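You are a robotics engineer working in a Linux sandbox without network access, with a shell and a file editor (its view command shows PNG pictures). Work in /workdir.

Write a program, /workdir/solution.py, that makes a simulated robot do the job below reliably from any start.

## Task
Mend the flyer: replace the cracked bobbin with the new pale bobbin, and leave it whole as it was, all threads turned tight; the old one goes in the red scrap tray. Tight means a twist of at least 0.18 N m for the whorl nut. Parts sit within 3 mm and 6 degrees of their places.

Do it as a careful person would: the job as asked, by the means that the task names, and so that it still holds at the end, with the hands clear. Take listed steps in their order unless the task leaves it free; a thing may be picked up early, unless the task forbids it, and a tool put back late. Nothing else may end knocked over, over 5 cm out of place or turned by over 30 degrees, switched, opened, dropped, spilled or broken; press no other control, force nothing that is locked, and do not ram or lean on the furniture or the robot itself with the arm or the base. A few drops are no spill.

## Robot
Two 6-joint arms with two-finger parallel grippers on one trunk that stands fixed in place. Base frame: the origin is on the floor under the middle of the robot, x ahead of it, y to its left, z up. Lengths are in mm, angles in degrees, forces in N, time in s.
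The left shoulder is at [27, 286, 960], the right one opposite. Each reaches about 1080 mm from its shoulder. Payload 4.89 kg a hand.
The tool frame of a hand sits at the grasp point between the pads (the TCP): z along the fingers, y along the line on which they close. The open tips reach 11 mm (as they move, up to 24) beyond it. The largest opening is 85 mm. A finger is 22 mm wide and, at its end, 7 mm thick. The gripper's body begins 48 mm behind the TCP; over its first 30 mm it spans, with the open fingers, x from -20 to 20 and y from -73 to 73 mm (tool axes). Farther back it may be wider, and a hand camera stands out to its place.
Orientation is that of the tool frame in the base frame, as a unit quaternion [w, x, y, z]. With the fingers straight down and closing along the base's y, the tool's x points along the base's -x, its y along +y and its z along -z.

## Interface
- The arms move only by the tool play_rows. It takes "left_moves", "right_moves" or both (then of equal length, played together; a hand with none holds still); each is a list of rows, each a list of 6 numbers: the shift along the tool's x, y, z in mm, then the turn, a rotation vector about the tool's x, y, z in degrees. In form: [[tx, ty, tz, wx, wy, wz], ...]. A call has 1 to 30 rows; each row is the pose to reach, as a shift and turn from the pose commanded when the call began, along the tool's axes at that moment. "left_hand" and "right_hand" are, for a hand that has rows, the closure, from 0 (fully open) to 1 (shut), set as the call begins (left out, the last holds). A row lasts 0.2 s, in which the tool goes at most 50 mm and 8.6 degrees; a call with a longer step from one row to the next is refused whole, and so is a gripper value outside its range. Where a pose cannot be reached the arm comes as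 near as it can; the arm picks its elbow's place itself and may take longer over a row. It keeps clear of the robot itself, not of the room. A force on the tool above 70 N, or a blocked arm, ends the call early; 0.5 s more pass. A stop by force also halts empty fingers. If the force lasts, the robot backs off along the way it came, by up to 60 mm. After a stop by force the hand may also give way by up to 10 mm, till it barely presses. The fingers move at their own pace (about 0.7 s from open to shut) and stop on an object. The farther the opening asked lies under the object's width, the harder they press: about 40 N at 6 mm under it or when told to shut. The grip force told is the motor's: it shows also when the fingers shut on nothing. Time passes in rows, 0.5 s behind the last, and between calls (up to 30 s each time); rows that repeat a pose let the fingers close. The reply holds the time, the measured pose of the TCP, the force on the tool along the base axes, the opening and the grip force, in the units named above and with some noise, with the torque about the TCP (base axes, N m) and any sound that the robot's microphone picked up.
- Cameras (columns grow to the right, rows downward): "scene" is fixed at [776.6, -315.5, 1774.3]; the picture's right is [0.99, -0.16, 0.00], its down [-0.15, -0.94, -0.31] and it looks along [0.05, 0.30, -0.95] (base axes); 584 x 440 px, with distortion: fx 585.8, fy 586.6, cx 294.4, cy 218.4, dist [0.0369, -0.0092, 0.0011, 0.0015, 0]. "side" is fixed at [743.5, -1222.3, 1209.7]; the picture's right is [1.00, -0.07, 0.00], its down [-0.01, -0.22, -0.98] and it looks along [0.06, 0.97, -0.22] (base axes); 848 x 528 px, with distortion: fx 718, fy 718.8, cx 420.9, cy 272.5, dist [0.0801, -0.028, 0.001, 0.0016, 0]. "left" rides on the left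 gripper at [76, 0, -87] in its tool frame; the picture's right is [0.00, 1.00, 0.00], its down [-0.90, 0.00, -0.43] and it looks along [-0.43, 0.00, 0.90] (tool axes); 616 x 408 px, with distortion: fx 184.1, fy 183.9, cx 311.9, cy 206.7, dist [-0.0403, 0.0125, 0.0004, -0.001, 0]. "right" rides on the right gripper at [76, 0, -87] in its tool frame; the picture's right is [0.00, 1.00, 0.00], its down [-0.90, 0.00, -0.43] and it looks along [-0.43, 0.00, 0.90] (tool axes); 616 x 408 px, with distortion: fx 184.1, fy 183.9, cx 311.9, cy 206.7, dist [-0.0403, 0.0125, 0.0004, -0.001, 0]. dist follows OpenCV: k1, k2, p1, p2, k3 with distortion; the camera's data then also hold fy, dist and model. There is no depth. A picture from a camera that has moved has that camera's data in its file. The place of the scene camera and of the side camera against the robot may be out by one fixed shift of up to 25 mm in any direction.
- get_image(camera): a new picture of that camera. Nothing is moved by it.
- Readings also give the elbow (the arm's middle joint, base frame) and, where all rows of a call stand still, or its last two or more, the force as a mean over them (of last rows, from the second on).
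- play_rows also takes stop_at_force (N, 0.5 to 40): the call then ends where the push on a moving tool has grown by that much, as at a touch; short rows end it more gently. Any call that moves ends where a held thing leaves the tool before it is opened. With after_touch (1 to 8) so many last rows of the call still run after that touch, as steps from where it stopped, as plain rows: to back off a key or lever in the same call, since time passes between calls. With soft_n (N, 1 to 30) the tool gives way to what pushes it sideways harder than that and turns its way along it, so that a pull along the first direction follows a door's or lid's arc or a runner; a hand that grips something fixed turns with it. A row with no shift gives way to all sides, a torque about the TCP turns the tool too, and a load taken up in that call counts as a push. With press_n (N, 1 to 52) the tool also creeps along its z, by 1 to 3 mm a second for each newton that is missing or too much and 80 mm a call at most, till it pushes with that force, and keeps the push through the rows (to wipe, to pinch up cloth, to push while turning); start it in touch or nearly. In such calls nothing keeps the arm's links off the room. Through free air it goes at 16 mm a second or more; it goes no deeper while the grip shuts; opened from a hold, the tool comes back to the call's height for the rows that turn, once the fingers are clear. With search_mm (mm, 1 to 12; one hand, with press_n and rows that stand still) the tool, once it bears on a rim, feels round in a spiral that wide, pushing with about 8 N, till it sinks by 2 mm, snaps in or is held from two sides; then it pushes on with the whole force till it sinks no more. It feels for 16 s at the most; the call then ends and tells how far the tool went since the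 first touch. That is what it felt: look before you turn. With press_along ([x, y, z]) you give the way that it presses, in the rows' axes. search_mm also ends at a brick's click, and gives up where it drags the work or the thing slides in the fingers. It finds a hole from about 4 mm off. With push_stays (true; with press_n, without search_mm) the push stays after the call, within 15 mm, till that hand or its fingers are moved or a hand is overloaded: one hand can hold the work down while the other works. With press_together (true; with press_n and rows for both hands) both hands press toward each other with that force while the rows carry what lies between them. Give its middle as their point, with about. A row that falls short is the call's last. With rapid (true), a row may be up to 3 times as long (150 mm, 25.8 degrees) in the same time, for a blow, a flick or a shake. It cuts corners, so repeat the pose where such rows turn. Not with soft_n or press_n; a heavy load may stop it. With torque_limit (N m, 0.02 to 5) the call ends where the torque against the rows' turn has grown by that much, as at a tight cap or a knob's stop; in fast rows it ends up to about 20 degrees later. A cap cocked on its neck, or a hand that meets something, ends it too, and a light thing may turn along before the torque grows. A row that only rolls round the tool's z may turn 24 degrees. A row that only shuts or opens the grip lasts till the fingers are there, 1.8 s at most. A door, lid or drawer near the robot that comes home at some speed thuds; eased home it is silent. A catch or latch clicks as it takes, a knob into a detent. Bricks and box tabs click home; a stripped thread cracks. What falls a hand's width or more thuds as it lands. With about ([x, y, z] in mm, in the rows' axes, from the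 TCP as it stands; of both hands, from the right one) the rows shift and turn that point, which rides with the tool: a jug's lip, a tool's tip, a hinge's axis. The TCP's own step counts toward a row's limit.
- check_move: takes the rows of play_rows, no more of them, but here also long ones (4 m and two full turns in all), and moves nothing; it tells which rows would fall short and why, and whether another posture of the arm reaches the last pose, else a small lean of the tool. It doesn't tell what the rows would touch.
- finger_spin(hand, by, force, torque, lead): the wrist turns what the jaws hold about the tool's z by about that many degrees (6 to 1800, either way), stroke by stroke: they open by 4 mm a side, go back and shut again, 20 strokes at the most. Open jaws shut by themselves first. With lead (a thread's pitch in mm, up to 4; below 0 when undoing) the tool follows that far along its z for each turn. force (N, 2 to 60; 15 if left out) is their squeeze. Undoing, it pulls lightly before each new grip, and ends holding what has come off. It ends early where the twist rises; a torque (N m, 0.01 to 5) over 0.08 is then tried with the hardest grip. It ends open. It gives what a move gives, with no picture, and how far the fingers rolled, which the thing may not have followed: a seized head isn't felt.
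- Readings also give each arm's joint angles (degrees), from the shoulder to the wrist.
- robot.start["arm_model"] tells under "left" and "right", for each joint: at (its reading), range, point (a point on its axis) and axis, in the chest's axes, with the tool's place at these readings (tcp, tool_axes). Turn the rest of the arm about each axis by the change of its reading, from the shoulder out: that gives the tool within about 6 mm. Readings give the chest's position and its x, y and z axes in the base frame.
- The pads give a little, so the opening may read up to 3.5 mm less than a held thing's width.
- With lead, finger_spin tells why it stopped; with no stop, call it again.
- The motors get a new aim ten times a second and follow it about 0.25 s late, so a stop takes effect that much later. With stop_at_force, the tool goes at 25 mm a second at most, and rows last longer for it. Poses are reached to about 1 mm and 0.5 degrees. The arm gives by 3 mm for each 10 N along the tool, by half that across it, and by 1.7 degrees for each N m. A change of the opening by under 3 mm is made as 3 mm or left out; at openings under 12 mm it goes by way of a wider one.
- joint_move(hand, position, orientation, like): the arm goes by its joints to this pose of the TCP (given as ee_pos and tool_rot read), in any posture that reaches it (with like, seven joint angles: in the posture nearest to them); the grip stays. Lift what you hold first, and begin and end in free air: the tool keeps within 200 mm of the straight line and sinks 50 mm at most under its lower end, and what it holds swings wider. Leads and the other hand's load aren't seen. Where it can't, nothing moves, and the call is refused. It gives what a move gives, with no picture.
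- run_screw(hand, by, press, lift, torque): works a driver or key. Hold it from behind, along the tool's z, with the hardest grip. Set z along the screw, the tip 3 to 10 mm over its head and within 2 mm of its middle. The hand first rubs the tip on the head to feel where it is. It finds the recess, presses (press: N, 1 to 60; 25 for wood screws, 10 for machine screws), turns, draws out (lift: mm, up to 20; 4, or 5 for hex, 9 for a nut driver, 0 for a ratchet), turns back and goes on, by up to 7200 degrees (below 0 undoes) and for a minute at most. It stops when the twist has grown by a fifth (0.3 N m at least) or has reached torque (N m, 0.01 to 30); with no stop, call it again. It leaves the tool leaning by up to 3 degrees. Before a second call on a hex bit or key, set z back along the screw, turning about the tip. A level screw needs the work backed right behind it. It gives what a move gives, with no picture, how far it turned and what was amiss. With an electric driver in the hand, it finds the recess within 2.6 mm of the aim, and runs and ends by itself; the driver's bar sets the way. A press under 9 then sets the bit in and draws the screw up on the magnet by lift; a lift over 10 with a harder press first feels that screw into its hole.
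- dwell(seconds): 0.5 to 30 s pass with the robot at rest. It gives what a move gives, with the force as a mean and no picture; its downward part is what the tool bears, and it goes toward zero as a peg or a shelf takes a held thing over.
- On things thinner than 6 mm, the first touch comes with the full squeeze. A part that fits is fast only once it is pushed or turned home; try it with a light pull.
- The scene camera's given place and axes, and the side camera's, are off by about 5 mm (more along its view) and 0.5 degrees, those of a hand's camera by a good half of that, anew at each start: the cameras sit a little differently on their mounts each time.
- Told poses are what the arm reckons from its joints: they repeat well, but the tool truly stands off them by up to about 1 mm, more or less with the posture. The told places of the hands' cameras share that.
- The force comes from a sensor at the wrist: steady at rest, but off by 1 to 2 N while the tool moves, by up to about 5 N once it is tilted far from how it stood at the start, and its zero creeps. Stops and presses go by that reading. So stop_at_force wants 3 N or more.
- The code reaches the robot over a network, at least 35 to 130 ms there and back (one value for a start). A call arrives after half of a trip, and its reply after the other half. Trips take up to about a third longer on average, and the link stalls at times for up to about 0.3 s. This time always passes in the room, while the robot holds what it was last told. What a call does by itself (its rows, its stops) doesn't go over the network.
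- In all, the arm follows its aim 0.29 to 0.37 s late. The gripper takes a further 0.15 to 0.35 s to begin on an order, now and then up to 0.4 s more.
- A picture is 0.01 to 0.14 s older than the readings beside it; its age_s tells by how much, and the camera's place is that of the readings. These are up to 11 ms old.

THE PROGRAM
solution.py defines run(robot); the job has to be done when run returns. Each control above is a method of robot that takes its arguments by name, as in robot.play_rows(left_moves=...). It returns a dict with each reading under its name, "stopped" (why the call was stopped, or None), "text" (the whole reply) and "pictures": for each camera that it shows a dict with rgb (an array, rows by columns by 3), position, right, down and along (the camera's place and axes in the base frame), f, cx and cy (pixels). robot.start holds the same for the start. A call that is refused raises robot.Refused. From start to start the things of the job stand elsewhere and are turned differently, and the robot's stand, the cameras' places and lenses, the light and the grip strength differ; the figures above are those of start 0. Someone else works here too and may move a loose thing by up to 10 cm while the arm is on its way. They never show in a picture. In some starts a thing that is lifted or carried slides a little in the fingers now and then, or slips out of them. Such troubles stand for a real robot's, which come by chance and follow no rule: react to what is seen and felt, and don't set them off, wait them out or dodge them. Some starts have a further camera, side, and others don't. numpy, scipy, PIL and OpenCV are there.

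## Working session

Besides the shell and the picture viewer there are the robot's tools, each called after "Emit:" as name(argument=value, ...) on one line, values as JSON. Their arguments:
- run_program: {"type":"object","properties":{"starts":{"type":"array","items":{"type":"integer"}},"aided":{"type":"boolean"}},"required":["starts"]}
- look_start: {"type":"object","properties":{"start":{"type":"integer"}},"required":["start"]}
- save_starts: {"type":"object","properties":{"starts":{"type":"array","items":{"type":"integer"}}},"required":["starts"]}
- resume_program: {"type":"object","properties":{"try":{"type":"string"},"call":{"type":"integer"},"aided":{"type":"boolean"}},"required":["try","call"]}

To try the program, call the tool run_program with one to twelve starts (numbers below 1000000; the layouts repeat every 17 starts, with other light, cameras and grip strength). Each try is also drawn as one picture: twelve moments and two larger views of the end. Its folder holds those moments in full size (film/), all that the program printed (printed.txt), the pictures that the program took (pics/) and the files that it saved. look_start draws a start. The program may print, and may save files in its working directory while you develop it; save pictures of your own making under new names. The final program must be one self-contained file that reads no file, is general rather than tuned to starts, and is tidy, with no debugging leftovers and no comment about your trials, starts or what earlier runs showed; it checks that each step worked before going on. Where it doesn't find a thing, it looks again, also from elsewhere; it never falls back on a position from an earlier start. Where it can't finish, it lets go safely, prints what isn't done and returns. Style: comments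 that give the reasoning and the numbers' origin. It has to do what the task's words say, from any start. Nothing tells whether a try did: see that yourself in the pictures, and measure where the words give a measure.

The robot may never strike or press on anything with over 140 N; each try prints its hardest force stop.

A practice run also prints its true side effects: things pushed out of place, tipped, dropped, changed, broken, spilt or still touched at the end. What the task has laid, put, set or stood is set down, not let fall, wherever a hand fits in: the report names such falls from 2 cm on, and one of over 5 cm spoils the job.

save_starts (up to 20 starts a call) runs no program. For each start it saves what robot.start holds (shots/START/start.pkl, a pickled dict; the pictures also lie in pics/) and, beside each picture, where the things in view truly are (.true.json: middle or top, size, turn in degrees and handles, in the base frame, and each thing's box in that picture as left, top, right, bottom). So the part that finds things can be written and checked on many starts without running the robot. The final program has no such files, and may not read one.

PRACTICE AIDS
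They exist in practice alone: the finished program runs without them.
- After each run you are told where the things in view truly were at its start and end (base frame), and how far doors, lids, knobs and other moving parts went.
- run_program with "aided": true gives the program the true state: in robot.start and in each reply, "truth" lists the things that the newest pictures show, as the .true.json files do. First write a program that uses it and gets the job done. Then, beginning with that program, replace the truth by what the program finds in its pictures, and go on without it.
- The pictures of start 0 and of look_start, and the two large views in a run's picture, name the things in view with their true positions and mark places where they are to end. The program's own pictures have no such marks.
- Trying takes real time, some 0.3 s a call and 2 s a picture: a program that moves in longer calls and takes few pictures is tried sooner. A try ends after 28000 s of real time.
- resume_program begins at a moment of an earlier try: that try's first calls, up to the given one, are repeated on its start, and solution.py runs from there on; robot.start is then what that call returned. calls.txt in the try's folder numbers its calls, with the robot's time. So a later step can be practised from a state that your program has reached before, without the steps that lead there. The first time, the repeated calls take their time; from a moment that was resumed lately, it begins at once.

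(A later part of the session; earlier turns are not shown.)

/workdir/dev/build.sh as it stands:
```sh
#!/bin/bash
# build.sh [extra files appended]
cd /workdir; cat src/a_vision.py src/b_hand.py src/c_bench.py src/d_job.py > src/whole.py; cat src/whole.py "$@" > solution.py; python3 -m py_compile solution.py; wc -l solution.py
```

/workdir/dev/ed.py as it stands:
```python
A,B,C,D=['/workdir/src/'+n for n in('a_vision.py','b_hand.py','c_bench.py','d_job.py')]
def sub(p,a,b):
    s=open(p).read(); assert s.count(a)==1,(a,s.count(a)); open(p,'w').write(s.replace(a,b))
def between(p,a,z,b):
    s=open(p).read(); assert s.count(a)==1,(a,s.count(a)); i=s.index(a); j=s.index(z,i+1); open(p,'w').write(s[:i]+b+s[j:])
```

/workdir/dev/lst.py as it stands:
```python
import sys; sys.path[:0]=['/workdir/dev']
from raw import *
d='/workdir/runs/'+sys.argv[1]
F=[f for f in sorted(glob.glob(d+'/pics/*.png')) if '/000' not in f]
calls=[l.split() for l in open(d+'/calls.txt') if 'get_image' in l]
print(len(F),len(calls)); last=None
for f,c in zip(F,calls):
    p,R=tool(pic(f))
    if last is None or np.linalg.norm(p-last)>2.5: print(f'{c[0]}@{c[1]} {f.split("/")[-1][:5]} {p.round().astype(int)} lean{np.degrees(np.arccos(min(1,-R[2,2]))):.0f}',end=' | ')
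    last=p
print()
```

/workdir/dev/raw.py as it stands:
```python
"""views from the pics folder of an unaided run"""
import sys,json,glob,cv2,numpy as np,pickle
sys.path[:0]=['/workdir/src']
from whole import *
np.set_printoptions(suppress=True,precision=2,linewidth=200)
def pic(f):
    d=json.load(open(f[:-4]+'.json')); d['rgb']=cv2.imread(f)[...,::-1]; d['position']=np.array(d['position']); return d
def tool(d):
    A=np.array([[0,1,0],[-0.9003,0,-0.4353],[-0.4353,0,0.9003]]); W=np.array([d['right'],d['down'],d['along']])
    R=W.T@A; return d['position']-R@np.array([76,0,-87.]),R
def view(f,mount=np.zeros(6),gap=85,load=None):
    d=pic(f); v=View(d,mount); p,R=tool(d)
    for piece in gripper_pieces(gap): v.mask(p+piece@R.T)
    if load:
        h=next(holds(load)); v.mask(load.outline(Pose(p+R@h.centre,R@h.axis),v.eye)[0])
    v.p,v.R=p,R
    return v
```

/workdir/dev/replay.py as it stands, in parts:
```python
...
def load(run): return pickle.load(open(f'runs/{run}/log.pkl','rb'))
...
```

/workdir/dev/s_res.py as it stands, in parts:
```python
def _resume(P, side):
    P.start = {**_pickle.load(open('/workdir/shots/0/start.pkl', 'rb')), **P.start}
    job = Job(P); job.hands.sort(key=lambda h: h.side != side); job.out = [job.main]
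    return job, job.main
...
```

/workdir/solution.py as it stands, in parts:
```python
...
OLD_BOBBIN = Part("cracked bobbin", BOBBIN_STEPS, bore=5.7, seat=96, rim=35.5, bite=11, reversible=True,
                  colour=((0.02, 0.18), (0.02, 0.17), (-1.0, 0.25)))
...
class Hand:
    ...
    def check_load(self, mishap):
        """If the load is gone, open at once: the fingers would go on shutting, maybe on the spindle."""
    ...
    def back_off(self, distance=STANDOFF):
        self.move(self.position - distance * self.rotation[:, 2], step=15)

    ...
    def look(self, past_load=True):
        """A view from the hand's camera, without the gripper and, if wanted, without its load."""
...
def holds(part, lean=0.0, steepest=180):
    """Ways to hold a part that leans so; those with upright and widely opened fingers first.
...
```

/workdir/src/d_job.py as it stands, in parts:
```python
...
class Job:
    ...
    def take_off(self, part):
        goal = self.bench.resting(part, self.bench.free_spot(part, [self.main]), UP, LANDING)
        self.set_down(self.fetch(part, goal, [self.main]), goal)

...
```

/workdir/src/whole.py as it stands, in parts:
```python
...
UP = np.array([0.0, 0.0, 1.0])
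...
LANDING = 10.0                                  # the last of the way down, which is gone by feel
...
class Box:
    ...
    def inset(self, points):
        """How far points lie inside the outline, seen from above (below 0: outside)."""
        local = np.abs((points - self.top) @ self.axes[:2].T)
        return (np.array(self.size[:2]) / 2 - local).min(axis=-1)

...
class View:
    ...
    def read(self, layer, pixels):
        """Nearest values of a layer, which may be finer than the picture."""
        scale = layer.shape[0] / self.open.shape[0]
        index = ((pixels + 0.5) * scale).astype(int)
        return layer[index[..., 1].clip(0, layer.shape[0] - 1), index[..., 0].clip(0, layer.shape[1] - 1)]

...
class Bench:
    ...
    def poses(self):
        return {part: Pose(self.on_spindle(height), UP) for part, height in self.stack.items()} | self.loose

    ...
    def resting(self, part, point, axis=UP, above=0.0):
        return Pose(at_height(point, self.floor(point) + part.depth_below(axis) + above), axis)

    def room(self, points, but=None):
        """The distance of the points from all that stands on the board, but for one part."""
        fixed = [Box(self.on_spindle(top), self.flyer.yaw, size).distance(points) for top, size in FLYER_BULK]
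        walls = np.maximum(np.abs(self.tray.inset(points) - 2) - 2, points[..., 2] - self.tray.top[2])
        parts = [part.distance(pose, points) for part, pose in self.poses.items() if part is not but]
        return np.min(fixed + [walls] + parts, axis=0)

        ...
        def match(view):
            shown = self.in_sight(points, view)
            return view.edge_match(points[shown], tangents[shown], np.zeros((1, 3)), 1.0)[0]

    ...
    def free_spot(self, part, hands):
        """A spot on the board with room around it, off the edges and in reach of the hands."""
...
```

```bash
cd /workdir && cp solution.py dev/good_042.py; python3 dev/lst.py 042_start233; echo; python3 dev/lst.py 042_start222; echo; python3 dev/lst.py 042_start230; cat > dev/s_x.py <<'EOF'
def _scenario(P):
    job, hand = _resume(P, 'right')
    hand.load, hand.held = OLD_BOBBIN, next(holds(OLD_BOBBIN))
    try: hand.check_load('slipped')
    except Setback as e: print(e)
    hand.back_off(); hand.look()
    for n in ('cracked bobbin', 'spinning flyer'): print('@', P.T[n])
EOF
dev/build.sh dev/harness.py dev/s_res.py dev/s_x.py
```

```text
83 83
3@3.8 003_s [ 584 -301 1591] lean46 | 9@22.2 011_r [ 607  -54 1046] lean1 | 12@27.5 015_r [614 -56 954] lean0 | 21@40.3 026_r [613 -56 984] lean0 | 100@176.9 123_r [566 127 820] lean1 | 104@184.7 128_r [613 -56 983] lean1 | 117@207.4 143_r [789 -51 875] lean0 | 126@224.3 153_r [613 -55 985] lean0 | 129@227.9 156_r [788 -51 815] lean0 | 133@234.3 161_r [788 -52 769] lean0 | 143@249.9 172_r [788 -52 875] lean0 | 152@266.9 182_r [613 -55 984] lean0 | 155@270.6 185_r [786 -51 816] lean1 | 159@277.0 190_r [788 -51 770] lean0 | 168@290.2 199_r [789 -52 815] lean0 | 171@294.7 203_r [613 -56 984] lean0 | 183@316.6 216_r [459  68 819] lean1 | 186@322.4 219_r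 [ 884 -189  986] lean0 | 188@327.1 222_r [614 -66 983] lean9 | 201@354.6 236_r [ 901 -193  880] lean10 | 206@360.6 241_r [701 123 876] lean0 | 210@366.8 246_r [707 117 832] lean0 | 214@372.1 250_r [ 612  -57 1029] lean1 | 216@373.4 252_r [ 612  -56 1016] lean1 | 228@392.2 265_r [614 -57 954] lean0 | 238@405.5 275_r [459  68 818] lean1 | 242@411.2 280_r [460  68 774] lean1 | 246@416.1 284_r [613 -56 983] lean1 | 248@417.3 286_r [612 -54 957] lean0 | 259@432.4 298_r [614 -58 953] lean1 | 269@445.4 308_r [789 -53 815] lean0 | 276@457.8 316_r [785 -42 875] lean0 | 285@480.9 326_r [614 -55 985] lean0 | 288@484.4 329_r [767   2 814] lean0 | 292@490.9 333_r [767   2 770] lean0 | 298@501.5 339_r [768   0 876] lean1 | 307@518.9 349_r [613 -56 984] lean0 | 310@522.3 352_r [773   0 815] lean0 | 314@528.7 356_r [772  -1 770] lean0 | 318@533.9 361_r [613 -55 984] lean0 | 320@536.0 363_r [614 -56 954] lean1 | 344@566.8 388_r [563 130 818] lean0 | 348@572.5 392_r [564 128 774] lean0 | 352@577.1 396_r [613 -55 984] lean0 | 354@578.4 398_r [613 -56 958] lean1 | 418@716.3 466_r [614 -58 954] lean1 | 429@732.3 478_r [ 885 -189  937] lean0 | 

71 71
3@4.3 003_s [ 503   -2 1627] lean38 | 9@20.9 011_r [ 720   -1 1046] lean1 | 12@26.3 015_r [724  -9 955] lean1 | 21@40.1 026_r [725  -8 984] lean1 | 98@184.5 121_r [593 125 819] lean0 | 102@192.7 125_r [726  -6 984] lean1 | 114@214.5 139_r [470 141 815] lean1 | 117@218.9 143_r [726  -6 985] lean0 | 129@241.2 157_r [ 770 -218  818] lean0 | 132@245.4 160_r [ 863 -115  983] lean0 | 134@248.5 162_r [718  -3 985] lean9 | 147@274.7 177_r [ 892 -106  880] lean10 | 152@281.6 182_r [584 262 875] lean9 | 156@288.2 187_r [595 255 831] lean10 | 160@294.2 191_r [ 725   -6 1030] lean10 | 162@295.6 193_r [ 724   -7 1015] lean10 | 175@319.6 208_r [726  -9 954]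 lean0 | 185@332.9 218_r [ 771 -218  818] lean1 | 189@339.7 223_r [ 771 -219  773] lean1 | 193@345.6 227_r [724  -8 985] lean0 | 195@347.9 229_r [724  -7 957] lean1 | 206@364.4 241_r [726  -9 953] lean0 | 216@378.7 252_r [469 141 814] lean0 | 220@385.4 256_r [470 141 770] lean0 | 224@390.9 260_r [726  -7 983] lean0 | 226@392.3 262_r [724  -8 954] lean0 | 247@422.8 285_r [591 127 818] lean0 | 251@429.1 289_r [592 126 774] lean1 | 257@439.4 295_r [591 124 871] lean0 | 266@460.9 305_r [725  -7 984] lean1 | 269@491.5 309_r [583 159 819] lean0 | 273@497.5 313_r [583 159 774] lean0 | 278@508.4 318_l [ 723   -7 1046] lean0 | 281@513.8 321_l [726  -9 955] lean0 | 310@575.3 353_l [590 128 816] lean1 | 315@586.4 358_r [591 126 819] lean0 | 319@593.0 362_r [589 127 774] lean1 | 323@598.2 366_r [725  -8 984] lean1 | 325@599.6 368_r [724  -7 958] lean1 | 403@758.6 451_r [725  -9 954] lean0 | 414@775.7 462_r [ 872 -124  937] lean0 | 

69 69
3@4.1 003_s [ 443  -95 1616] lean47 | 9@20.5 011_r [ 709  -93 1045] lean0 | 12@26.1 015_r [701 -91 953] lean0 | 21@39.3 026_r [698 -89 983] lean0 | 101@189.8 125_r [550  29 818] lean1 | 105@198.0 129_r [698 -88 982] lean0 | 117@219.6 143_r [ 834 -149  814] lean0 | 120@223.3 147_r [696 -88 984] lean0 | 132@245.1 160_r [ 745 -269  817] lean1 | 135@248.6 164_r [ 910 -262  982] lean0 | 137@252.5 166_r [692 -98 982] lean10 | 150@279.1 181_r [ 932 -255  878] lean9 | 155@285.6 186_r [696 118 875] lean1 | 159@292.7 190_r [697 115 936] lean0 | 170@316.1 203_r [697 116 952] lean1 | 181@353.1 215_r [613  90 935] lean0 | 191@374.6 226_r [612  91 875] lean0 | 195@381.4 230_r [611  91 830] lean1 | 199@386.5 234_r [ 696  -91 1028] lean1 | 201@387.9 236_r [ 696  -89 1014] lean1 | 213@408.4 249_r [697 -90 952] lean1 | 223@421.8 260_r [ 746 -270  816] lean0 | 227@428.7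 264_r [ 745 -269  772] lean1 | 231@433.8 269_r [696 -88 983] lean0 | 233@435.3 271_r [695 -88 956] lean1 | 243@450.7 281_r [696 -91 952] lean0 | 253@464.3 292_r [ 836 -149  814] lean0 | 257@471.1 296_r [ 835 -149  769] lean0 | 261@475.9 300_r [696 -88 983] lean0 | 263@477.2 302_r [695 -87 952] lean0 | 276@495.5 316_r [696 -90 952] lean1 | 286@509.3 327_r [548  30 817] lean0 | 290@515.4 331_r [548  31 772] lean1 | 294@520.5 335_r [695 -89 984] lean1 | 296@521.9 337_r [695 -88 955] lean0 | 361@668.1 407_r [695 -91 952] lean1 | 372@684.9 418_r [ 901 -257  937] lean1 | 
1746 solution.py
```

Emit:
resume_program(try="039_start222", call=141, aided=true)

```text
start 222: the program ran to its end; ended at 263 s after 3 calls; force stops 0; side effects: none; picture: runs/043_start222/film.png
truly, at the start (base frame, mm): spinning flyer middle [724.0, -13.0, 836.0], turned -41.0 degrees; pale bobbin middle [599.0, 256.0, 788.0], turned -136.0 degrees; nylon spacer middle [728.0, -8.0, 888.0], turned -41.0 degrees; grooved whorl middle [728.0, -8.0, 902.0], turned -41.0 degrees; whorl nut middle [728.0, -8.0, 918.0], turned -41.0 degrees; cracked bobbin middle [728.0, -8.0, 844.0], turned -41.0 degrees; red scrap tray top [905.0, -112.0, 752.0], turned -134.0 degrees
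truly, at the end (base frame, mm): spinning flyer middle [723.0, -13.0, 836.0], turned -41.0 degrees; pale bobbin middle [599.0, 256.0, 788.0], turned -136.0 degrees; nylon spacer middle [773.0, -220.0, 752.0], turned -57.0 degrees; grooved whorl middle [474.0, 141.0, 757.0], turned -26.0 degrees; whorl nut middle [593.0, 125.0, 755.0], turned 38.0 degrees; cracked bobbin middle [727.0, -7.0, 844.0], turned -39.0 degrees; red scrap tray top [905.0, -112.0, 752.0], turned -134.0 degrees; blue work board middle [699.0, 20.0, 744.0], turned -44.0 degrees; scrap tray middle [905.0, -112.0, 763.0], turned -44.0 degrees; flyer leaflet middle [978.0, 237.0, 873.0], turned -50.0 degrees
```

View /workdir/runs/042_start233/film.png

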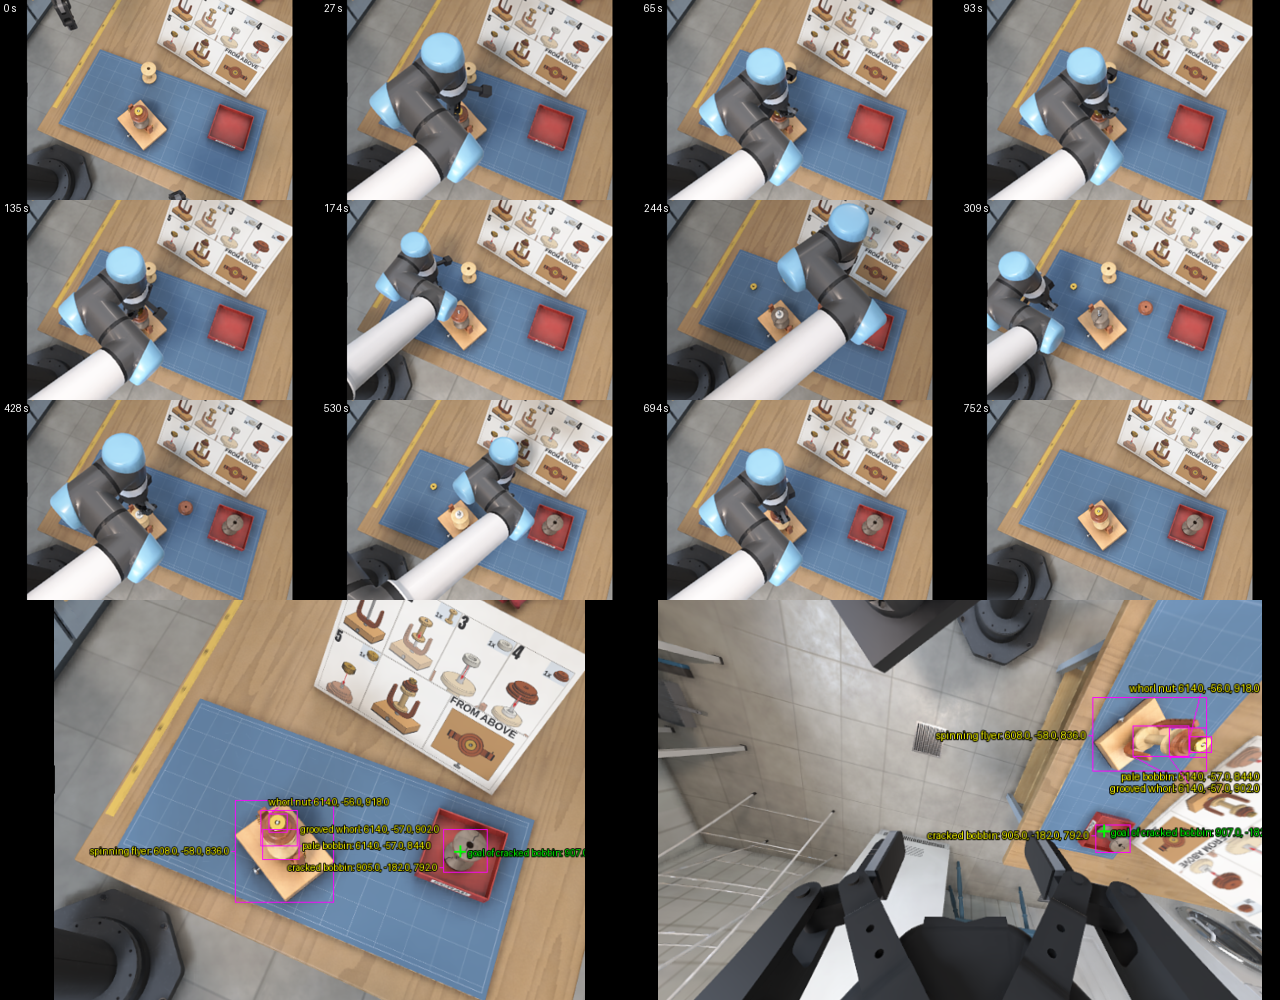

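```bash
cd /workdir && sed -n '104,117p;133,143p;292,298p' runs/042_start233/calls.txt | awk '{printf "%s@%s ",$1,$2}'; cat > dev/s_x.py <<'EOF'
def _scenario(P):
    print(P.start['text'])
    job, hand = _resume(P, 'right'); hand.look()
    print('@', P.T['grooved whorl'])
EOF
dev/build.sh dev/harness.py dev/s_res.py dev/s_x.py
```

```text
104@184.7 105@185.9 106@189.1 107@191.1 108@193.4 109@194.3 110@195.9 111@197.5 112@199.2 113@200.7 114@201.9 115@206.0 116@207.3 117@207.4 133@234.3 134@235.8 135@237.3 136@238.2 137@240.1 138@241.8 139@243.2 140@244.5 141@248.6 142@249.8 143@249.9 292@490.9 293@492.4 294@494.2 295@496.1 296@500.1 297@501.4 298@501.5 1743 solution.py
```

Emit:
resume_program(try="042_start233", call=111, aided=true)

```text
start 233: the program ran to its end; ended at 198 s after 1 calls; force stops 0; side effects: none; picture: runs/044_start233/film.png
truly, at the start (base frame, mm): spinning flyer middle [608.0, -58.0, 836.0], turned -71.0 degrees; pale bobbin middle [707.0, 117.0, 788.0], turned -81.0 degrees; nylon spacer middle [614.0, -56.0, 888.0], turned -71.0 degrees; grooved whorl middle [614.0, -56.0, 902.0], turned -71.0 degrees; whorl nut middle [614.0, -56.0, 918.0], turned -71.0 degrees; cracked bobbin middle [614.0, -56.0, 844.0], turned -71.0 degrees; red scrap tray top [907.0, -182.0, 752.0], turned -134.0 degrees
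truly, at the end (base frame, mm): spinning flyer middle [608.0, -58.0, 836.0], turned -71.0 degrees; pale bobbin middle [707.0, 116.0, 788.0], turned -81.0 degrees; nylon spacer middle [614.0, -56.0, 888.0], turned -71.0 degrees; grooved whorl middle [789.0, -52.0, 757.0], turned -52.0 degrees; whorl nut middle [565.0, 128.0, 755.0], turned 12.0 degrees; cracked bobbin middle [614.0, -56.0, 844.0], turned -71.0 degrees; red scrap tray top [907.0, -182.0, 752.0], turned -134.0 degrees; blue work board middle [699.0, -52.0, 744.0], turned -44.0 degrees; scrap tray middle [907.0, -182.0, 763.0], turned -44.0 degrees; flyer leaflet middle [988.0, 131.0, 873.0], turned -57.0 degrees; brake rail middle [760.0, -46.0, 437.0], turned -45.0 degrees; loom base middle [863.0, 57.0, 484.0], turned -45.0 degrees; green work board middle [849.0, 42.0, 442.0], turned -45.0 degrees
```

```bash
cd /workdir && grep -v -E '^(left|chest)' runs/044_start233/out.txt | cut -c1-300
```

```text
clock: 197.5
right_ee_pos: [789.2, -52.0, 826.7]
right_tool_rot: [0.0, -0.13, 0.992, -0.005]
right_contact_force: [0.2, -0.2, 0.3]
right_moment: [0.04, 0.04, -0.01]
right_finger_gap: 0.0
right_grip_force: 1.6
right_joint angles: [17.5, 53.6, 0.0, 57.9, 111.4, 90.6, 2.7]
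right_elbow: [383.8, -310.0, 1211.9]
right joints allow a turn about the tool's z of: [170.0, -170.0]
heard: thud
stopped in row 4 (right hand): the held thing left the tool; the commanded pose is now the measured one
@ {'name': 'grooved whorl', 'centre': [789.0, -52.0, 757.0], 'size': [56.0, 53.0, 18.0], 'yaw': -52.0, 'tilt': 0, 'foot_top_z': [748.0, 766.0]}
cpu 0 calls 1 pics 1 clock 197.5
```

```bash
cd /workdir && python3 - <<'EOF'
import sys; sys.path.insert(0,'dev')
from ed import *
sub(D,'''        goal = self.bench.resting(part, self.bench.free_spot(part, [self.main]), UP, LANDING)
''','''        bench, pose = self.bench, self.bench.poses[part]
        if pose.lean < 1 and min(bench.room(pose.centre, part), bench.board.inset(pose.centre)) > 50:
            return      # it has slipped, but landed upright where it can wait
        goal = bench.resting(part, bench.free_spot(part, [self.main]), UP, LANDING)
''')
EOF
cat > dev/odd.py <<'EOF'
"""anomalies in aided harness runs"""
import sys,glob,pickle,re,numpy as np
for d in sorted(sum((glob.glob(f'/workdir/runs/{a}*') for a in sys.argv[1:]),[])):
    T=open(d+'/out.txt').read().split('\n'); ev=[]; n=0
    for l in T:
        m=re.match(r'   \. (\d+) t\S+ . (\S+) n\d+ p(\[.*?\]) F(\[.*?\])',l)
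        if m:
            n=int(m[1]); F=np.array(eval(m[4]))
            if (np.linalg.norm(F)>6 and not re.search('screw|tighten|thread_h',m[2])) or np.linalg.norm(F)>20: ev.append((n,f'force {F} {m[2]}'))
        elif re.match('Setback|Stopped|STOP|CRASH|NOTE|Trace',l): ev.append((n,l[:130]))
        m=re.match(r'\[(\d+)-(\d+) t\S+ (slide_on|drag_clear|hand_over|locate)(\S*)',l)
        if m and (int(m[2])-int(m[1])>22 or m[3] in('drag_clear','hand_over')): ev.append((n,l[:60]))
    try: L=pickle.load(open(d+'/log.pkl','rb'))
    except Exception: L=[]
    for a,b in zip(L,L[1:]):
        for k in ('spinning flyer','red scrap tray','flyer leaflet','blue work board'):
            if k in a['truth'] and k in b['truth']:
                x,y=a['truth'][k],b['truth'][k]; key='centre' if 'centre' in x else 'top'
                s=np.subtract(y[key],x[key]); t=y['yaw']-x['yaw']
                if np.linalg.norm(s)>3 or abs(t)>3: ev.append((b['n'],f"{k} moved {s} {t} since {a['n']} {b['tag']}"))
    print(d.split('/')[-1],[l for l in T if l.startswith(('cpu','The wh'))], 'DONE' if any('is mended' in l for l in T) else 'FAILED')
    for n,e in sorted(ev,key=lambda e:e[0]): print('    ',n,e)
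EOF
dev/build.sh dev/harness.py; df -h /workdir | tail -1
```

```text
1713 solution.py
/dev/vda        252G  4.9G   77G   6% /
```

Emit:
run_program(starts=[238,239,240,241,242,243,244,245,246], aided=true)

```text
start 238: the program ran to its end; ended at 1407 s after 780 calls; force stops 0; side effects: none; picture: runs/045_start238/film.png
truly, at the start (base frame, mm): spinning flyer middle [764.0, -48.0, 836.0], turned -45.0 degrees; pale bobbin middle [856.0, 84.0, 788.0], turned 9.0 degrees; nylon spacer middle [768.0, -44.0, 888.0], turned -45.0 degrees; grooved whorl middle [768.0, -44.0, 902.0], turned -45.0 degrees; whorl nut middle [768.0, -44.0, 918.0], turned -45.0 degrees; cracked bobbin middle [768.0, -44.0, 844.0], turned -45.0 degrees; red scrap tray top [953.0, -111.0, 752.0], turned -137.0 degrees
truly, at the end (base frame, mm): spinning flyer middle [764.0, -50.0, 836.0], turned -46.0 degrees; pale bobbin middle [769.0, -46.0, 844.0], turned -13.0 degrees; nylon spacer middle [769.0, -46.0, 888.0], turned -52.0 degrees; grooved whorl middle [769.0, -46.0, 902.0], turned -44.0 degrees; whorl nut middle [769.0, -45.0, 918.0], turned 10.0 degrees; cracked bobbin middle [951.0, -112.0, 792.0], turned -30.0 degrees; red scrap tray top [953.0, -111.0, 752.0], turned -137.0 degrees

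start 239: the program ran to its end; ended at 571 s after 339 calls; force stops 0; side effects: none; picture: runs/045_start239/film.png
truly, at the start (base frame, mm): spinning flyer middle [724.0, -13.0, 836.0], turned -41.0 degrees; pale bobbin middle [599.0, 256.0, 788.0], turned -136.0 degrees; nylon spacer middle [728.0, -8.0, 888.0], turned -41.0 degrees; grooved whorl middle [728.0, -8.0, 902.0], turned -41.0 degrees; whorl nut middle [728.0, -8.0, 918.0], turned -41.0 degrees; cracked bobbin middle [728.0, -8.0, 844.0], turned -41.0 degrees; red scrap tray top [905.0, -112.0, 752.0], turned -134.0 degrees
truly, at the end (base frame, mm): spinning flyer middle [723.0, -13.0, 836.0], turned -42.0 degrees; pale bobbin middle [727.0, -9.0, 844.0], turned 149.0 degrees; nylon spacer middle [728.0, -8.0, 888.0], turned -40.0 degrees; grooved whorl middle [727.0, -8.0, 902.0], turned -43.0 degrees; whorl nut middle [728.0, -8.0, 918.0], turned 16.0 degrees; cracked bobbin middle [903.0, -114.0, 792.0], turned -26.0 degrees; red scrap tray top [905.0, -112.0, 752.0], turned -134.0 degrees

start 240: the program ran to its end; ended at 614 s after 354 calls; force stops 0; side effects: none; picture: runs/045_start240/film.png
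truly, at the start (base frame, mm): spinning flyer middle [571.0, 34.0, 836.0], turned -92.0 degrees; pale bobbin middle [633.0, 186.0, 788.0], turned 16.0 degrees; nylon spacer middle [578.0, 34.0, 888.0], turned -92.0 degrees; grooved whorl middle [578.0, 34.0, 902.0], turned -92.0 degrees; whorl nut middle [578.0, 34.0, 918.0], turned -92.0 degrees; cracked bobbin middle [578.0, 34.0, 844.0], turned -92.0 degrees; red scrap tray top [871.0, -79.0, 752.0], turned -131.0 degrees; blue work board middle [658.0, 41.0, 744.0], turned -41.0 degrees
truly, at the end (base frame, mm): spinning flyer middle [570.0, 34.0, 836.0], turned -93.0 degrees; pale bobbin middle [576.0, 33.0, 844.0], turned -38.0 degrees; nylon spacer middle [577.0, 34.0, 888.0], turned -106.0 degrees; grooved whorl middle [577.0, 33.0, 902.0], turned -102.0 degrees; whorl nut middle [577.0, 33.0, 918.0], turned -31.0 degrees; cracked bobbin middle [868.0, -79.0, 792.0], turned -60.0 degrees; red scrap tray top [871.0, -79.0, 752.0], turned -131.0 degrees

start 241: the program ran to its end; ended at 601 s after 341 calls; force stops 0; side effects: none; picture: runs/045_start241/film.png
truly, at the start (base frame, mm): spinning flyer middle [774.0, -63.0, 836.0], turned -55.0 degrees; pale bobbin middle [820.0, 126.0, 788.0], turned -27.0 degrees; nylon spacer middle [779.0, -59.0, 888.0], turned -55.0 degrees; grooved whorl middle [779.0, -59.0, 902.0], turned -55.0 degrees; whorl nut middle [779.0, -59.0, 918.0], turned -55.0 degrees; cracked bobbin middle [779.0, -59.0, 844.0], turned -55.0 degrees; red scrap tray top [1008.0, -133.0, 752.0], turned -133.0 degrees
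truly, at the end (base frame, mm): spinning flyer middle [774.0, -64.0, 836.0], turned -56.0 degrees; pale bobbin middle [779.0, -60.0, 844.0], turned -102.0 degrees; nylon spacer middle [779.0, -60.0, 888.0], turned -56.0 degrees; grooved whorl middle [779.0, -60.0, 902.0], turned -56.0 degrees; whorl nut middle [779.0, -60.0, 918.0], turned 9.0 degrees; cracked bobbin middle [1006.0, -133.0, 792.0], turned -10.0 degrees; red scrap tray top [1008.0, -133.0, 752.0], turned -133.0 degrees

start 242: the program ran to its end; ended at 599 s after 341 calls; force stops 0; side effects: none; picture: runs/045_start242/film.png
truly, at the start (base frame, mm): spinning flyer middle [459.0, -477.0, 836.0], turned -130.0 degrees; pale bobbin middle [494.0, -318.0, 788.0], turned 117.0 degrees; grooved whorl middle [464.0, -481.0, 902.0], turned -130.0 degrees; whorl nut middle [464.0, -481.0, 918.0], turned -130.0 degrees; cracked bobbin middle [464.0, -481.0, 844.0], turned -130.0 degrees; red scrap tray top [486.0, -684.0, 752.0], turned 180.0 degrees; blue work board middle [438.0, -443.0, 744.0], turned -90.0 degrees; scrap tray middle [486.0, -684.0, 763.0], turned -90.0 degrees; flyer leaflet middle [745.0, -546.0, 873.0], turned -86.0 degrees
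truly, at the end (base frame, mm): spinning flyer middle [460.0, -476.0, 836.0], turned -130.0 degrees; pale bobbin middle [465.0, -481.0, 844.0], turned 145.0 degrees; grooved whorl middle [465.0, -480.0, 902.0], turned -133.0 degrees; whorl nut middle [465.0, -480.0, 918.0], turned -69.0 degrees; cracked bobbin middle [485.0, -686.0, 792.0], turned -145.0 degrees; red scrap tray top [486.0, -684.0, 752.0], turned 180.0 degrees; blue work board middle [438.0, -443.0, 744.0], turned -90.0 degrees

start 243: the program ran to its end; ended at 751 s after 445 calls; force stops 0; side effects: none; picture: runs/045_start243/film.png
truly, at the start (base frame, mm): spinning flyer middle [836.0, 161.0, 836.0], turned -47.0 degrees; pale bobbin middle [628.0, 354.0, 788.0], turned -19.0 degrees; nylon spacer middle [841.0, 165.0, 888.0], turned -47.0 degrees; grooved whorl middle [841.0, 165.0, 902.0], turned -47.0 degrees; whorl nut middle [841.0, 165.0, 918.0], turned -47.0 degrees; cracked bobbin middle [841.0, 165.0, 844.0], turned -47.0 degrees; red scrap tray top [968.0, -14.0, 752.0], turned -136.0 degrees
truly, at the end (base frame, mm): spinning flyer middle [836.0, 160.0, 836.0], turned -48.0 degrees; pale bobbin middle [841.0, 164.0, 844.0], turned -67.0 degrees; nylon spacer middle [841.0, 165.0, 888.0], turned -52.0 degrees; grooved whorl middle [841.0, 165.0, 902.0], turned -49.0 degrees; whorl nut middle [841.0, 164.0, 918.0], turned -81.0 degrees; cracked bobbin middle [964.0, -14.0, 792.0], turned -44.0 degrees; red scrap tray top [968.0, -14.0, 752.0], turned -136.0 degrees

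start 244: the program ran to its end; ended at 688 s after 391 calls; force stops 0; side effects: none; picture: runs/045_start244/film.png
truly, at the start (base frame, mm): spinning flyer middle [819.0, -112.0, 836.0], turned -36.0 degrees; pale bobbin middle [770.0, 150.0, 788.0], turned 86.0 degrees; nylon spacer middle [822.0, -107.0, 888.0], turned -36.0 degrees; grooved whorl middle [822.0, -107.0, 902.0], turned -36.0 degrees; whorl nut middle [822.0, -107.0, 918.0], turned -36.0 degrees; cracked bobbin middle [822.0, -107.0, 844.0], turned -36.0 degrees; red scrap tray top [988.0, -218.0, 752.0], turned -134.0 degrees
truly, at the end (base frame, mm): spinning flyer middle [818.0, -115.0, 836.0], turned -36.0 degrees; pale bobbin middle [821.0, -110.0, 844.0], turned 41.0 degrees; nylon spacer middle [821.0, -110.0, 888.0], turned -35.0 degrees; grooved whorl middle [822.0, -110.0, 902.0], turned -41.0 degrees; whorl nut middle [822.0, -110.0, 918.0], turned 2.0 degrees; cracked bobbin middle [984.0, -220.0, 792.0], turned -14.0 degrees; red scrap tray top [988.0, -219.0, 752.0], turned -134.0 degrees

start 245: the program ran to its end; ended at 894 s after 500 calls; force stops 0; side effects: none; picture: runs/045_start245/film.png
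truly, at the start (base frame, mm): spinning flyer middle [662.0, -153.0, 836.0], turned -88.0 degrees; pale bobbin middle [639.0, 41.0, 788.0], turned -72.0 degrees; nylon spacer middle [669.0, -153.0, 888.0], turned -88.0 degrees; grooved whorl middle [669.0, -153.0, 902.0], turned -87.0 degrees; whorl nut middle [669.0, -153.0, 918.0], turned -87.0 degrees; cracked bobbin middle [669.0, -153.0, 844.0], turned -88.0 degrees; red scrap tray top [855.0, -238.0, 752.0], turned -137.0 degrees
truly, at the end (base frame, mm): spinning flyer middle [661.0, -152.0, 836.0], turned -88.0 degrees; pale bobbin middle [668.0, -153.0, 844.0], turned 110.0 degrees; nylon spacer middle [668.0, -152.0, 888.0], turned -96.0 degrees; grooved whorl middle [668.0, -152.0, 902.0], turned -95.0 degrees; whorl nut middle [668.0, -152.0, 918.0], turned -83.0 degrees; cracked bobbin middle [854.0, -240.0, 792.0], turned -102.0 degrees; red scrap tray top [855.0, -238.0, 752.0], turned -137.0 degrees

start 246: the program ran to its end; ended at 644 s after 360 calls; force stops 0; side effects: none; picture: runs/045_start246/film.png
truly, at the start (base frame, mm): spinning flyer middle [571.0, -10.0, 836.0], turned 6.0 degrees; pale bobbin middle [579.0, 256.0, 788.0], turned 140.0 degrees; nylon spacer middle [570.0, -4.0, 888.0], turned 6.0 degrees; grooved whorl middle [570.0, -4.0, 902.0], turned 6.0 degrees; whorl nut middle [570.0, -4.0, 918.0], turned 6.0 degrees; cracked bobbin middle [570.0, -4.0, 844.0], turned 6.0 degrees; red scrap tray top [848.0, -155.0, 752.0], turned -135.0 degrees
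truly, at the end (base frame, mm): spinning flyer middle [571.0, -10.0, 836.0], turned 6.0 degrees; pale bobbin middle [570.0, -4.0, 844.0], turned 127.0 degrees; nylon spacer middle [571.0, -4.0, 888.0], turned 6.0 degrees; grooved whorl middle [571.0, -4.0, 902.0], turned 51.0 degrees; whorl nut middle [570.0, -4.0, 918.0], turned 72.0 degrees; cracked bobbin middle [848.0, -154.0, 792.0], turned -9.0 degrees; red scrap tray top [848.0, -155.0, 752.0], turned -135.0 degrees
```

```bash
cd /workdir && python3 dev/odd.py 045
```

```text
045_start238 ['The whorl nut is turned on with 0.38 N m.', 'cpu 265 calls 780 pics 152 clock 1407.0'] DONE
     160 STOP stopped in row 4 (right hand): the held thing left the tool; the commanded pose is now the measured one
     160 NOTE 160 move<travel<slide_on heard: thud
     161 Setback: the pale bobbin has slipped out of the fingers.
     287 [161-288 t575.1] locate[pale bobbin] -> None truth [811.0, 3
     303 Setback: the pale bobbin has slipped out of the fingers.
     326 Setback: the pale bobbin has slipped out of the fingers.
     358 [327-359 t737.1] locate[pale bobbin] -> None truth [526.0, 1
     551 Setback: the pale bobbin does not go onto the spindle.
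     555 STOP stopped in row 6 (right hand): the held thing left the tool; the commanded pose is now the measured one
     555 NOTE 555 move<travel<set_down heard: thud
     556 Setback: the pale bobbin has slipped out of the fingers.
     587 [556-588 t1062.7] locate[pale bobbin] -> None truth [638.0, 
045_start239 ['The whorl nut is turned on with 0.40 N m.', 'cpu 33 calls 339 pics 56 clock 571.4'] DONE
045_start240 ['The whorl nut is turned on with 0.38 N m.', 'cpu 34 calls 354 pics 61 clock 614.2'] DONE
     351 [327-352 t599.5] locate[cracked bobbin] -> None truth [868.0
045_start241 ['The whorl nut is turned on with 0.37 N m.', 'cpu 36 calls 341 pics 56 clock 600.7'] DONE
045_start242 ['The whorl nut is turned on with 0.38 N m.', 'cpu 32 calls 341 pics 56 clock 599.0'] DONE
045_start243 ['The whorl nut is turned on with 0.45 N m.', 'cpu 59 calls 445 pics 73 clock 751.1'] DONE
     92 Setback: the whorl nut has slipped out of the fingers.
     150 Setback: the nylon spacer has slipped out of the fingers.
     243 [205-243 t418.1] slide_on[left,96] -> None 
     442 [418-443 t736.8] locate[cracked bobbin] -> None truth [964.0
045_start244 ['The whorl nut is turned on with 0.37 N m.', 'cpu 55 calls 391 pics 70 clock 688.1'] DONE
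     251 [220-252 t428.4] locate[grooved whorl] -> None truth [701.0,
045_start245 ['The whorl nut is turned on with 0.38 N m.', 'cpu 114 calls 500 pics 100 clock 893.5'] DONE
     90 STOP stopped in row 1 (right hand): the held thing left the tool; the commanded pose is now the measured one
     91 Setback: the whorl nut has slipped out of the fingers.
     190 STOP stopped in row 4 (right hand): the held thing left the tool; the commanded pose is now the measured one
     190 NOTE 190 move<travel<slide_on heard: thud
     191 Setback: the pale bobbin has slipped out of the fingers.
     221 [191-222 t404.1] locate[pale bobbin] -> None truth [676.0, -
     329 STOP stopped in row 4 (right hand): the held thing left the tool; the commanded pose is now the measured one
     329 NOTE 329 move<travel<slide_on heard: thud
     330 Setback: the grooved whorl has slipped out of the fingers.
     360 [330-361 t636.1] locate[grooved whorl] -> None truth [555.0,
045_start246 ['The whorl nut is turned on with 0.42 N m.', 'cpu 36 calls 360 pics 62 clock 643.6'] DONE
     357 [333-358 t628.5] locate[cracked bobbin] -> None truth [848.0
```

```bash
cd /workdir && awk '/^   \. 156 /,/^   \. 640 /' runs/045_start238/out.txt | grep -v -E '^   \.|\] track|\] free_spot' | cut -c1-250 | sed 's/pale bobbin/PB/g'
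```

```text
[150-159 t284.8] pick[right,PB,Hold([12.1  0.  42.1],[-0.34  0.   -0.94],56,8)] -> True truth [842.0, 76.0, 830.0] 0 held Hold([11.6 -0.  41.9],[-0.34 -0.   -0.94],56,8.0) at [842.2  75.5 830.1]
STOP stopped in row 4 (right hand): the held thing left the tool; the commanded pose is now the measured one
NOTE 160 move<travel<slide_on heard: thud
Setback: the PB has slipped out of the fingers.
[170-170 t298.5] find[PB,[],[ 838.8   74.3 1030.4]] -> None truth [811.0, 30.0, 789.0] 65
[192-192 t356.4] find[PB,[],[729.68 -33.52 806.  ]] -> None truth [811.0, 30.0, 789.0] 65
[203-203 t382.3] find[PB,[],[768.4  -44.29 776.  ]] -> None truth [811.0, 30.0, 789.0] 65
[206-206 t398.2] news[PB] -> [[787.61 -10.94 818.  ],[973.61 161.06 780.  ],[ 827.61 -240.94  788.  ],[891.61 107.06 788.  ]] truth [811.0, 30.0, 789.0] 65
[216-216 t411.5] find[PB,[],[787.61 -10.94 818.  ]] -> None truth [811.0, 30.0, 789.0] 65
[216-229 t440.8] calibrate[left] -> True mount [ 2.12  2.25  1.34 -0.03 -0.22  0.01] Box([768.2 -44.3 776. ],134.6) Box([753.6  31.1 748. ],132.9) truth [649.0, 105.0, 755.0]
[240-240 t456.9] find[PB,[],[973.61 161.06 780.  ]] -> None truth [811.0, 30.0, 789.0] 65
[253-253 t486.7] find[PB,[],[ 827.61 -240.94  788.  ]] -> None truth [811.0, 30.0, 789.0] 65
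[264-264 t509.2] find[PB,[],[891.61 107.06 788.  ]] -> None truth [811.0, 30.0, 789.0] 65
[288-288 t575.1] find[PB,[],[805.29  25.98 776.  ]] -> Pose([810.8  30.4 789.9],[-0.46 -0.77  0.44]) truth [811.0, 30.0, 789.0] 65
[161-288 t575.1] locate[PB] -> None truth [811.0, 30.0, 789.0] 65
[291-291 t590.5] plan[PB,1,[right,left]] -> [right,Hold([24.7  0.  26.4],[-0.87  0.   -0.5 ],56,8),Pose([483.6 166.1 798. ],[0. 0. 1.])] truth [811.0, 30.0, 789.0] 65
[293-294 t596.4] watch_part[right,PB] -> True truth [811.0, 30.0, 789.0] 65
[291-299 t604.7] pick[right,PB,Hold([24.7  0.  26.4],[-0.87  0.   -0.5 ],56,8)] -> True truth [800.0, 32.0, 833.0] 65 held Hold([25.  -0.3 26.4],[-0.87 -0.01 -0.5 ],56,8.0) at [800.1  32.9 833.1]
Setback: the PB has slipped out of the fingers.
[314-314 t627.5] find[PB,[],[420.4 104.9 877.7]] -> Pose([454.5 135.3 787.9],[0.06 0.09 0.99]) truth [457.0, 138.0, 788.0] 0
[314-314 t627.5] find[PB,[],[454.48 135.25 787.89]] -> Pose([456.9 138.5 788. ],[0. 0. 1.]) truth [457.0, 138.0, 788.0] 0
[304-314 t627.5] locate[PB] -> None truth [457.0, 138.0, 788.0] 0
[317-317 t650.9] plan[PB,1,[right],30] -> [right,Hold([ 0.   0.  44.2],[ 0.  0. -1.],56,8),Pose([768.3 -44.6 844. ],[0. 0. 1.])] truth [457.0, 138.0, 788.0] 0
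[319-320 t655.3] watch_part[right,PB] -> True truth [457.0, 138.0, 788.0] 0
Setback: the PB has slipped out of the fingers.
[337-337 t678.2] find[PB,[],[456.64 138.05 788.  ]] -> None truth [526.0, 128.0, 775.0] 90
[359-359 t737.1] find[PB,[],[526.47 127.37 776.  ]] -> Pose([526.1 127.5 776. ],[ 0.99 -0.17  0.  ]) truth [526.0, 128.0, 775.0] 90
[327-359 t737.1] locate[PB] -> None truth [526.0, 128.0, 775.0] 90
[362-362 t750.9] plan[PB,1,[right,left]] -> [right,Hold([30.7  0.  26.4],[-0.87  0.   -0.5 ],56,8),Pose([483.6 166.1 798. ],[0. 0. 1.])] truth [526.0, 128.0, 775.0] 90
[364-365 t757.1] watch_part[right,PB] -> True truth [526.0, 128.0, 775.0] 90
[362-370 t765.2] pick[right,PB,Hold([30.7  0.  26.4],[-0.87  0.   -0.5 ],56,8)] -> True truth [548.0, 124.0, 814.0] 90 held Hold([31.  -0.3 26.5],[-0.87  0.   -0.49],56,8.0) at [548.4 123.8 814.8]
[388-388 t792.9] find[PB,[],[484.13 167.19 788.  ]] -> Pose([486.6 169.5 788. ],[0. 0. 1.]) truth [486.0, 169.0, 788.0] 0
[378-388 t792.9] locate[PB] -> None truth [486.0, 169.0, 788.0] 0
[377-391 t809.4] watch_part[right,PB] -> True truth [486.0, 169.0, 788.0] 0
[370-391 t809.4] set_down[right,Pose([483.6 166.1 798. ],[0. 0. 1.])] -> None 
[362-391 t809.4] rearrange[PB] -> None truth [486.0, 169.0, 788.0] 0
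[391-391 t809.4] plan[PB,1,[right],30] -> [right,Hold([ 0.   0.  44.2],[ 0.  0. -1.],56,8),Pose([768.3 -44.5 844. ],[0. 0. 1.])] truth [486.0, 169.0, 788.0] 0
[394-395 t814.6] watch_part[right,PB] -> True truth [486.0, 169.0, 788.0] 0
[391-400 t822.7] pick[right,PB,Hold([ 0.   0.  44.2],[ 0.  0. -1.],56,8)] -> True truth [486.0, 170.0, 833.0] 0 held Hold([-0.7 -0.4 44.5],[ 0.  0. -1.],56,8.0) at [485.9 169.6 832.9]
[404-405 t828.4] follow_slide[right] -> [-0.5   0.29  1.  ] truth [768.0, -44.0, 963.0] 1 held Hold([ 3.3 -0.4 44.4],[ 0.07  0.   -1.  ],56,8.0) at [764.9 -42.5 973.5]
Setback: the PB does not go onto the spindle.
STOP stopped in row 6 (right hand): the held thing left the tool; the commanded pose is now the measured one
NOTE 555 move<travel<set_down heard: thud
Setback: the PB has slipped out of the fingers.
[566-566 t1007.5] find[PB,[],[ 577.4   98.4 1029.7]] -> None truth [638.0, 55.0, 788.0] 0
[588-588 t1062.7] find[PB,[],[638.85  54.91 788.  ]] -> Pose([638.4  54.5 788. ],[0. 0. 1.]) truth [638.0, 55.0, 788.0] 0
[556-588 t1062.7] locate[PB] -> None truth [638.0, 55.0, 788.0] 0
[591-591 t1077.9] plan[PB,1,[right],30] -> [right,Hold([ 0.   0.  44.2],[ 0.  0. -1.],56,8),Pose([769.  -45.1 844. ],[0. 0. 1.])] truth [638.0, 55.0, 788.0] 0
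[593-594 t1081.5] watch_part[right,PB] -> True truth [638.0, 55.0, 788.0] 0
[591-599 t1089.6] pick[right,PB,Hold([ 0.   0.  44.2],[ 0.  0. -1.],56,8)] -> True truth [638.0, 55.0, 833.0] 0 held Hold([ 1.4 -0.4 44.1],[-0.01  0.   -1.  ],56,8.0) at [637.7  54.9 832.8]
[603-604 t1094.9] follow_slide[right] -> [-0.49  0.31  1.  ] truth [770.0, -46.0, 972.0] 0 held Hold([ 1.4 -0.4 44.1],[-0.01  0.   -1.  ],56,8.0) at [769.3 -45.6 972.5]
[599-611 t1108.9] slide_on[right,96] -> None 
[622-622 t1121.8] plan[nylon spacer,1,[right],30] -> [right,Hold([ 0.   0.  22.1],[ 0.  0. -1.],25.8,8),Pose([769.1 -44.6 888. ],[0. 0. 1.])] truth [844.0, -239.0, 752.0] 0
[625-626 t1129.7] watch_part[right,nylon spacer] -> True truth [844.0, -239.0, 752.0] 0
[622-631 t1138.0] pick[right,nylon spacer,Hold([ 0.   0.  22.1],[ 0.  0. -1.],25.8,8)] -> True truth [844.0, -239.0, 797.0] 0 held Hold([-0.1 -0.6 22. ],[-0. -0. -1.],25.8,8.0) at [ 843.3 -239.4  796.8]
[635-636 t1142.7] follow_slide[right] -> [-0.69 -0.16  1.  ] truth [769.0, -44.0, 934.0] 0 held Hold([-1.2 -0.6 25.6],[-0.01 -0.   -1.  ],25.8,8.0) at [770.  -44.5 933.1]
```

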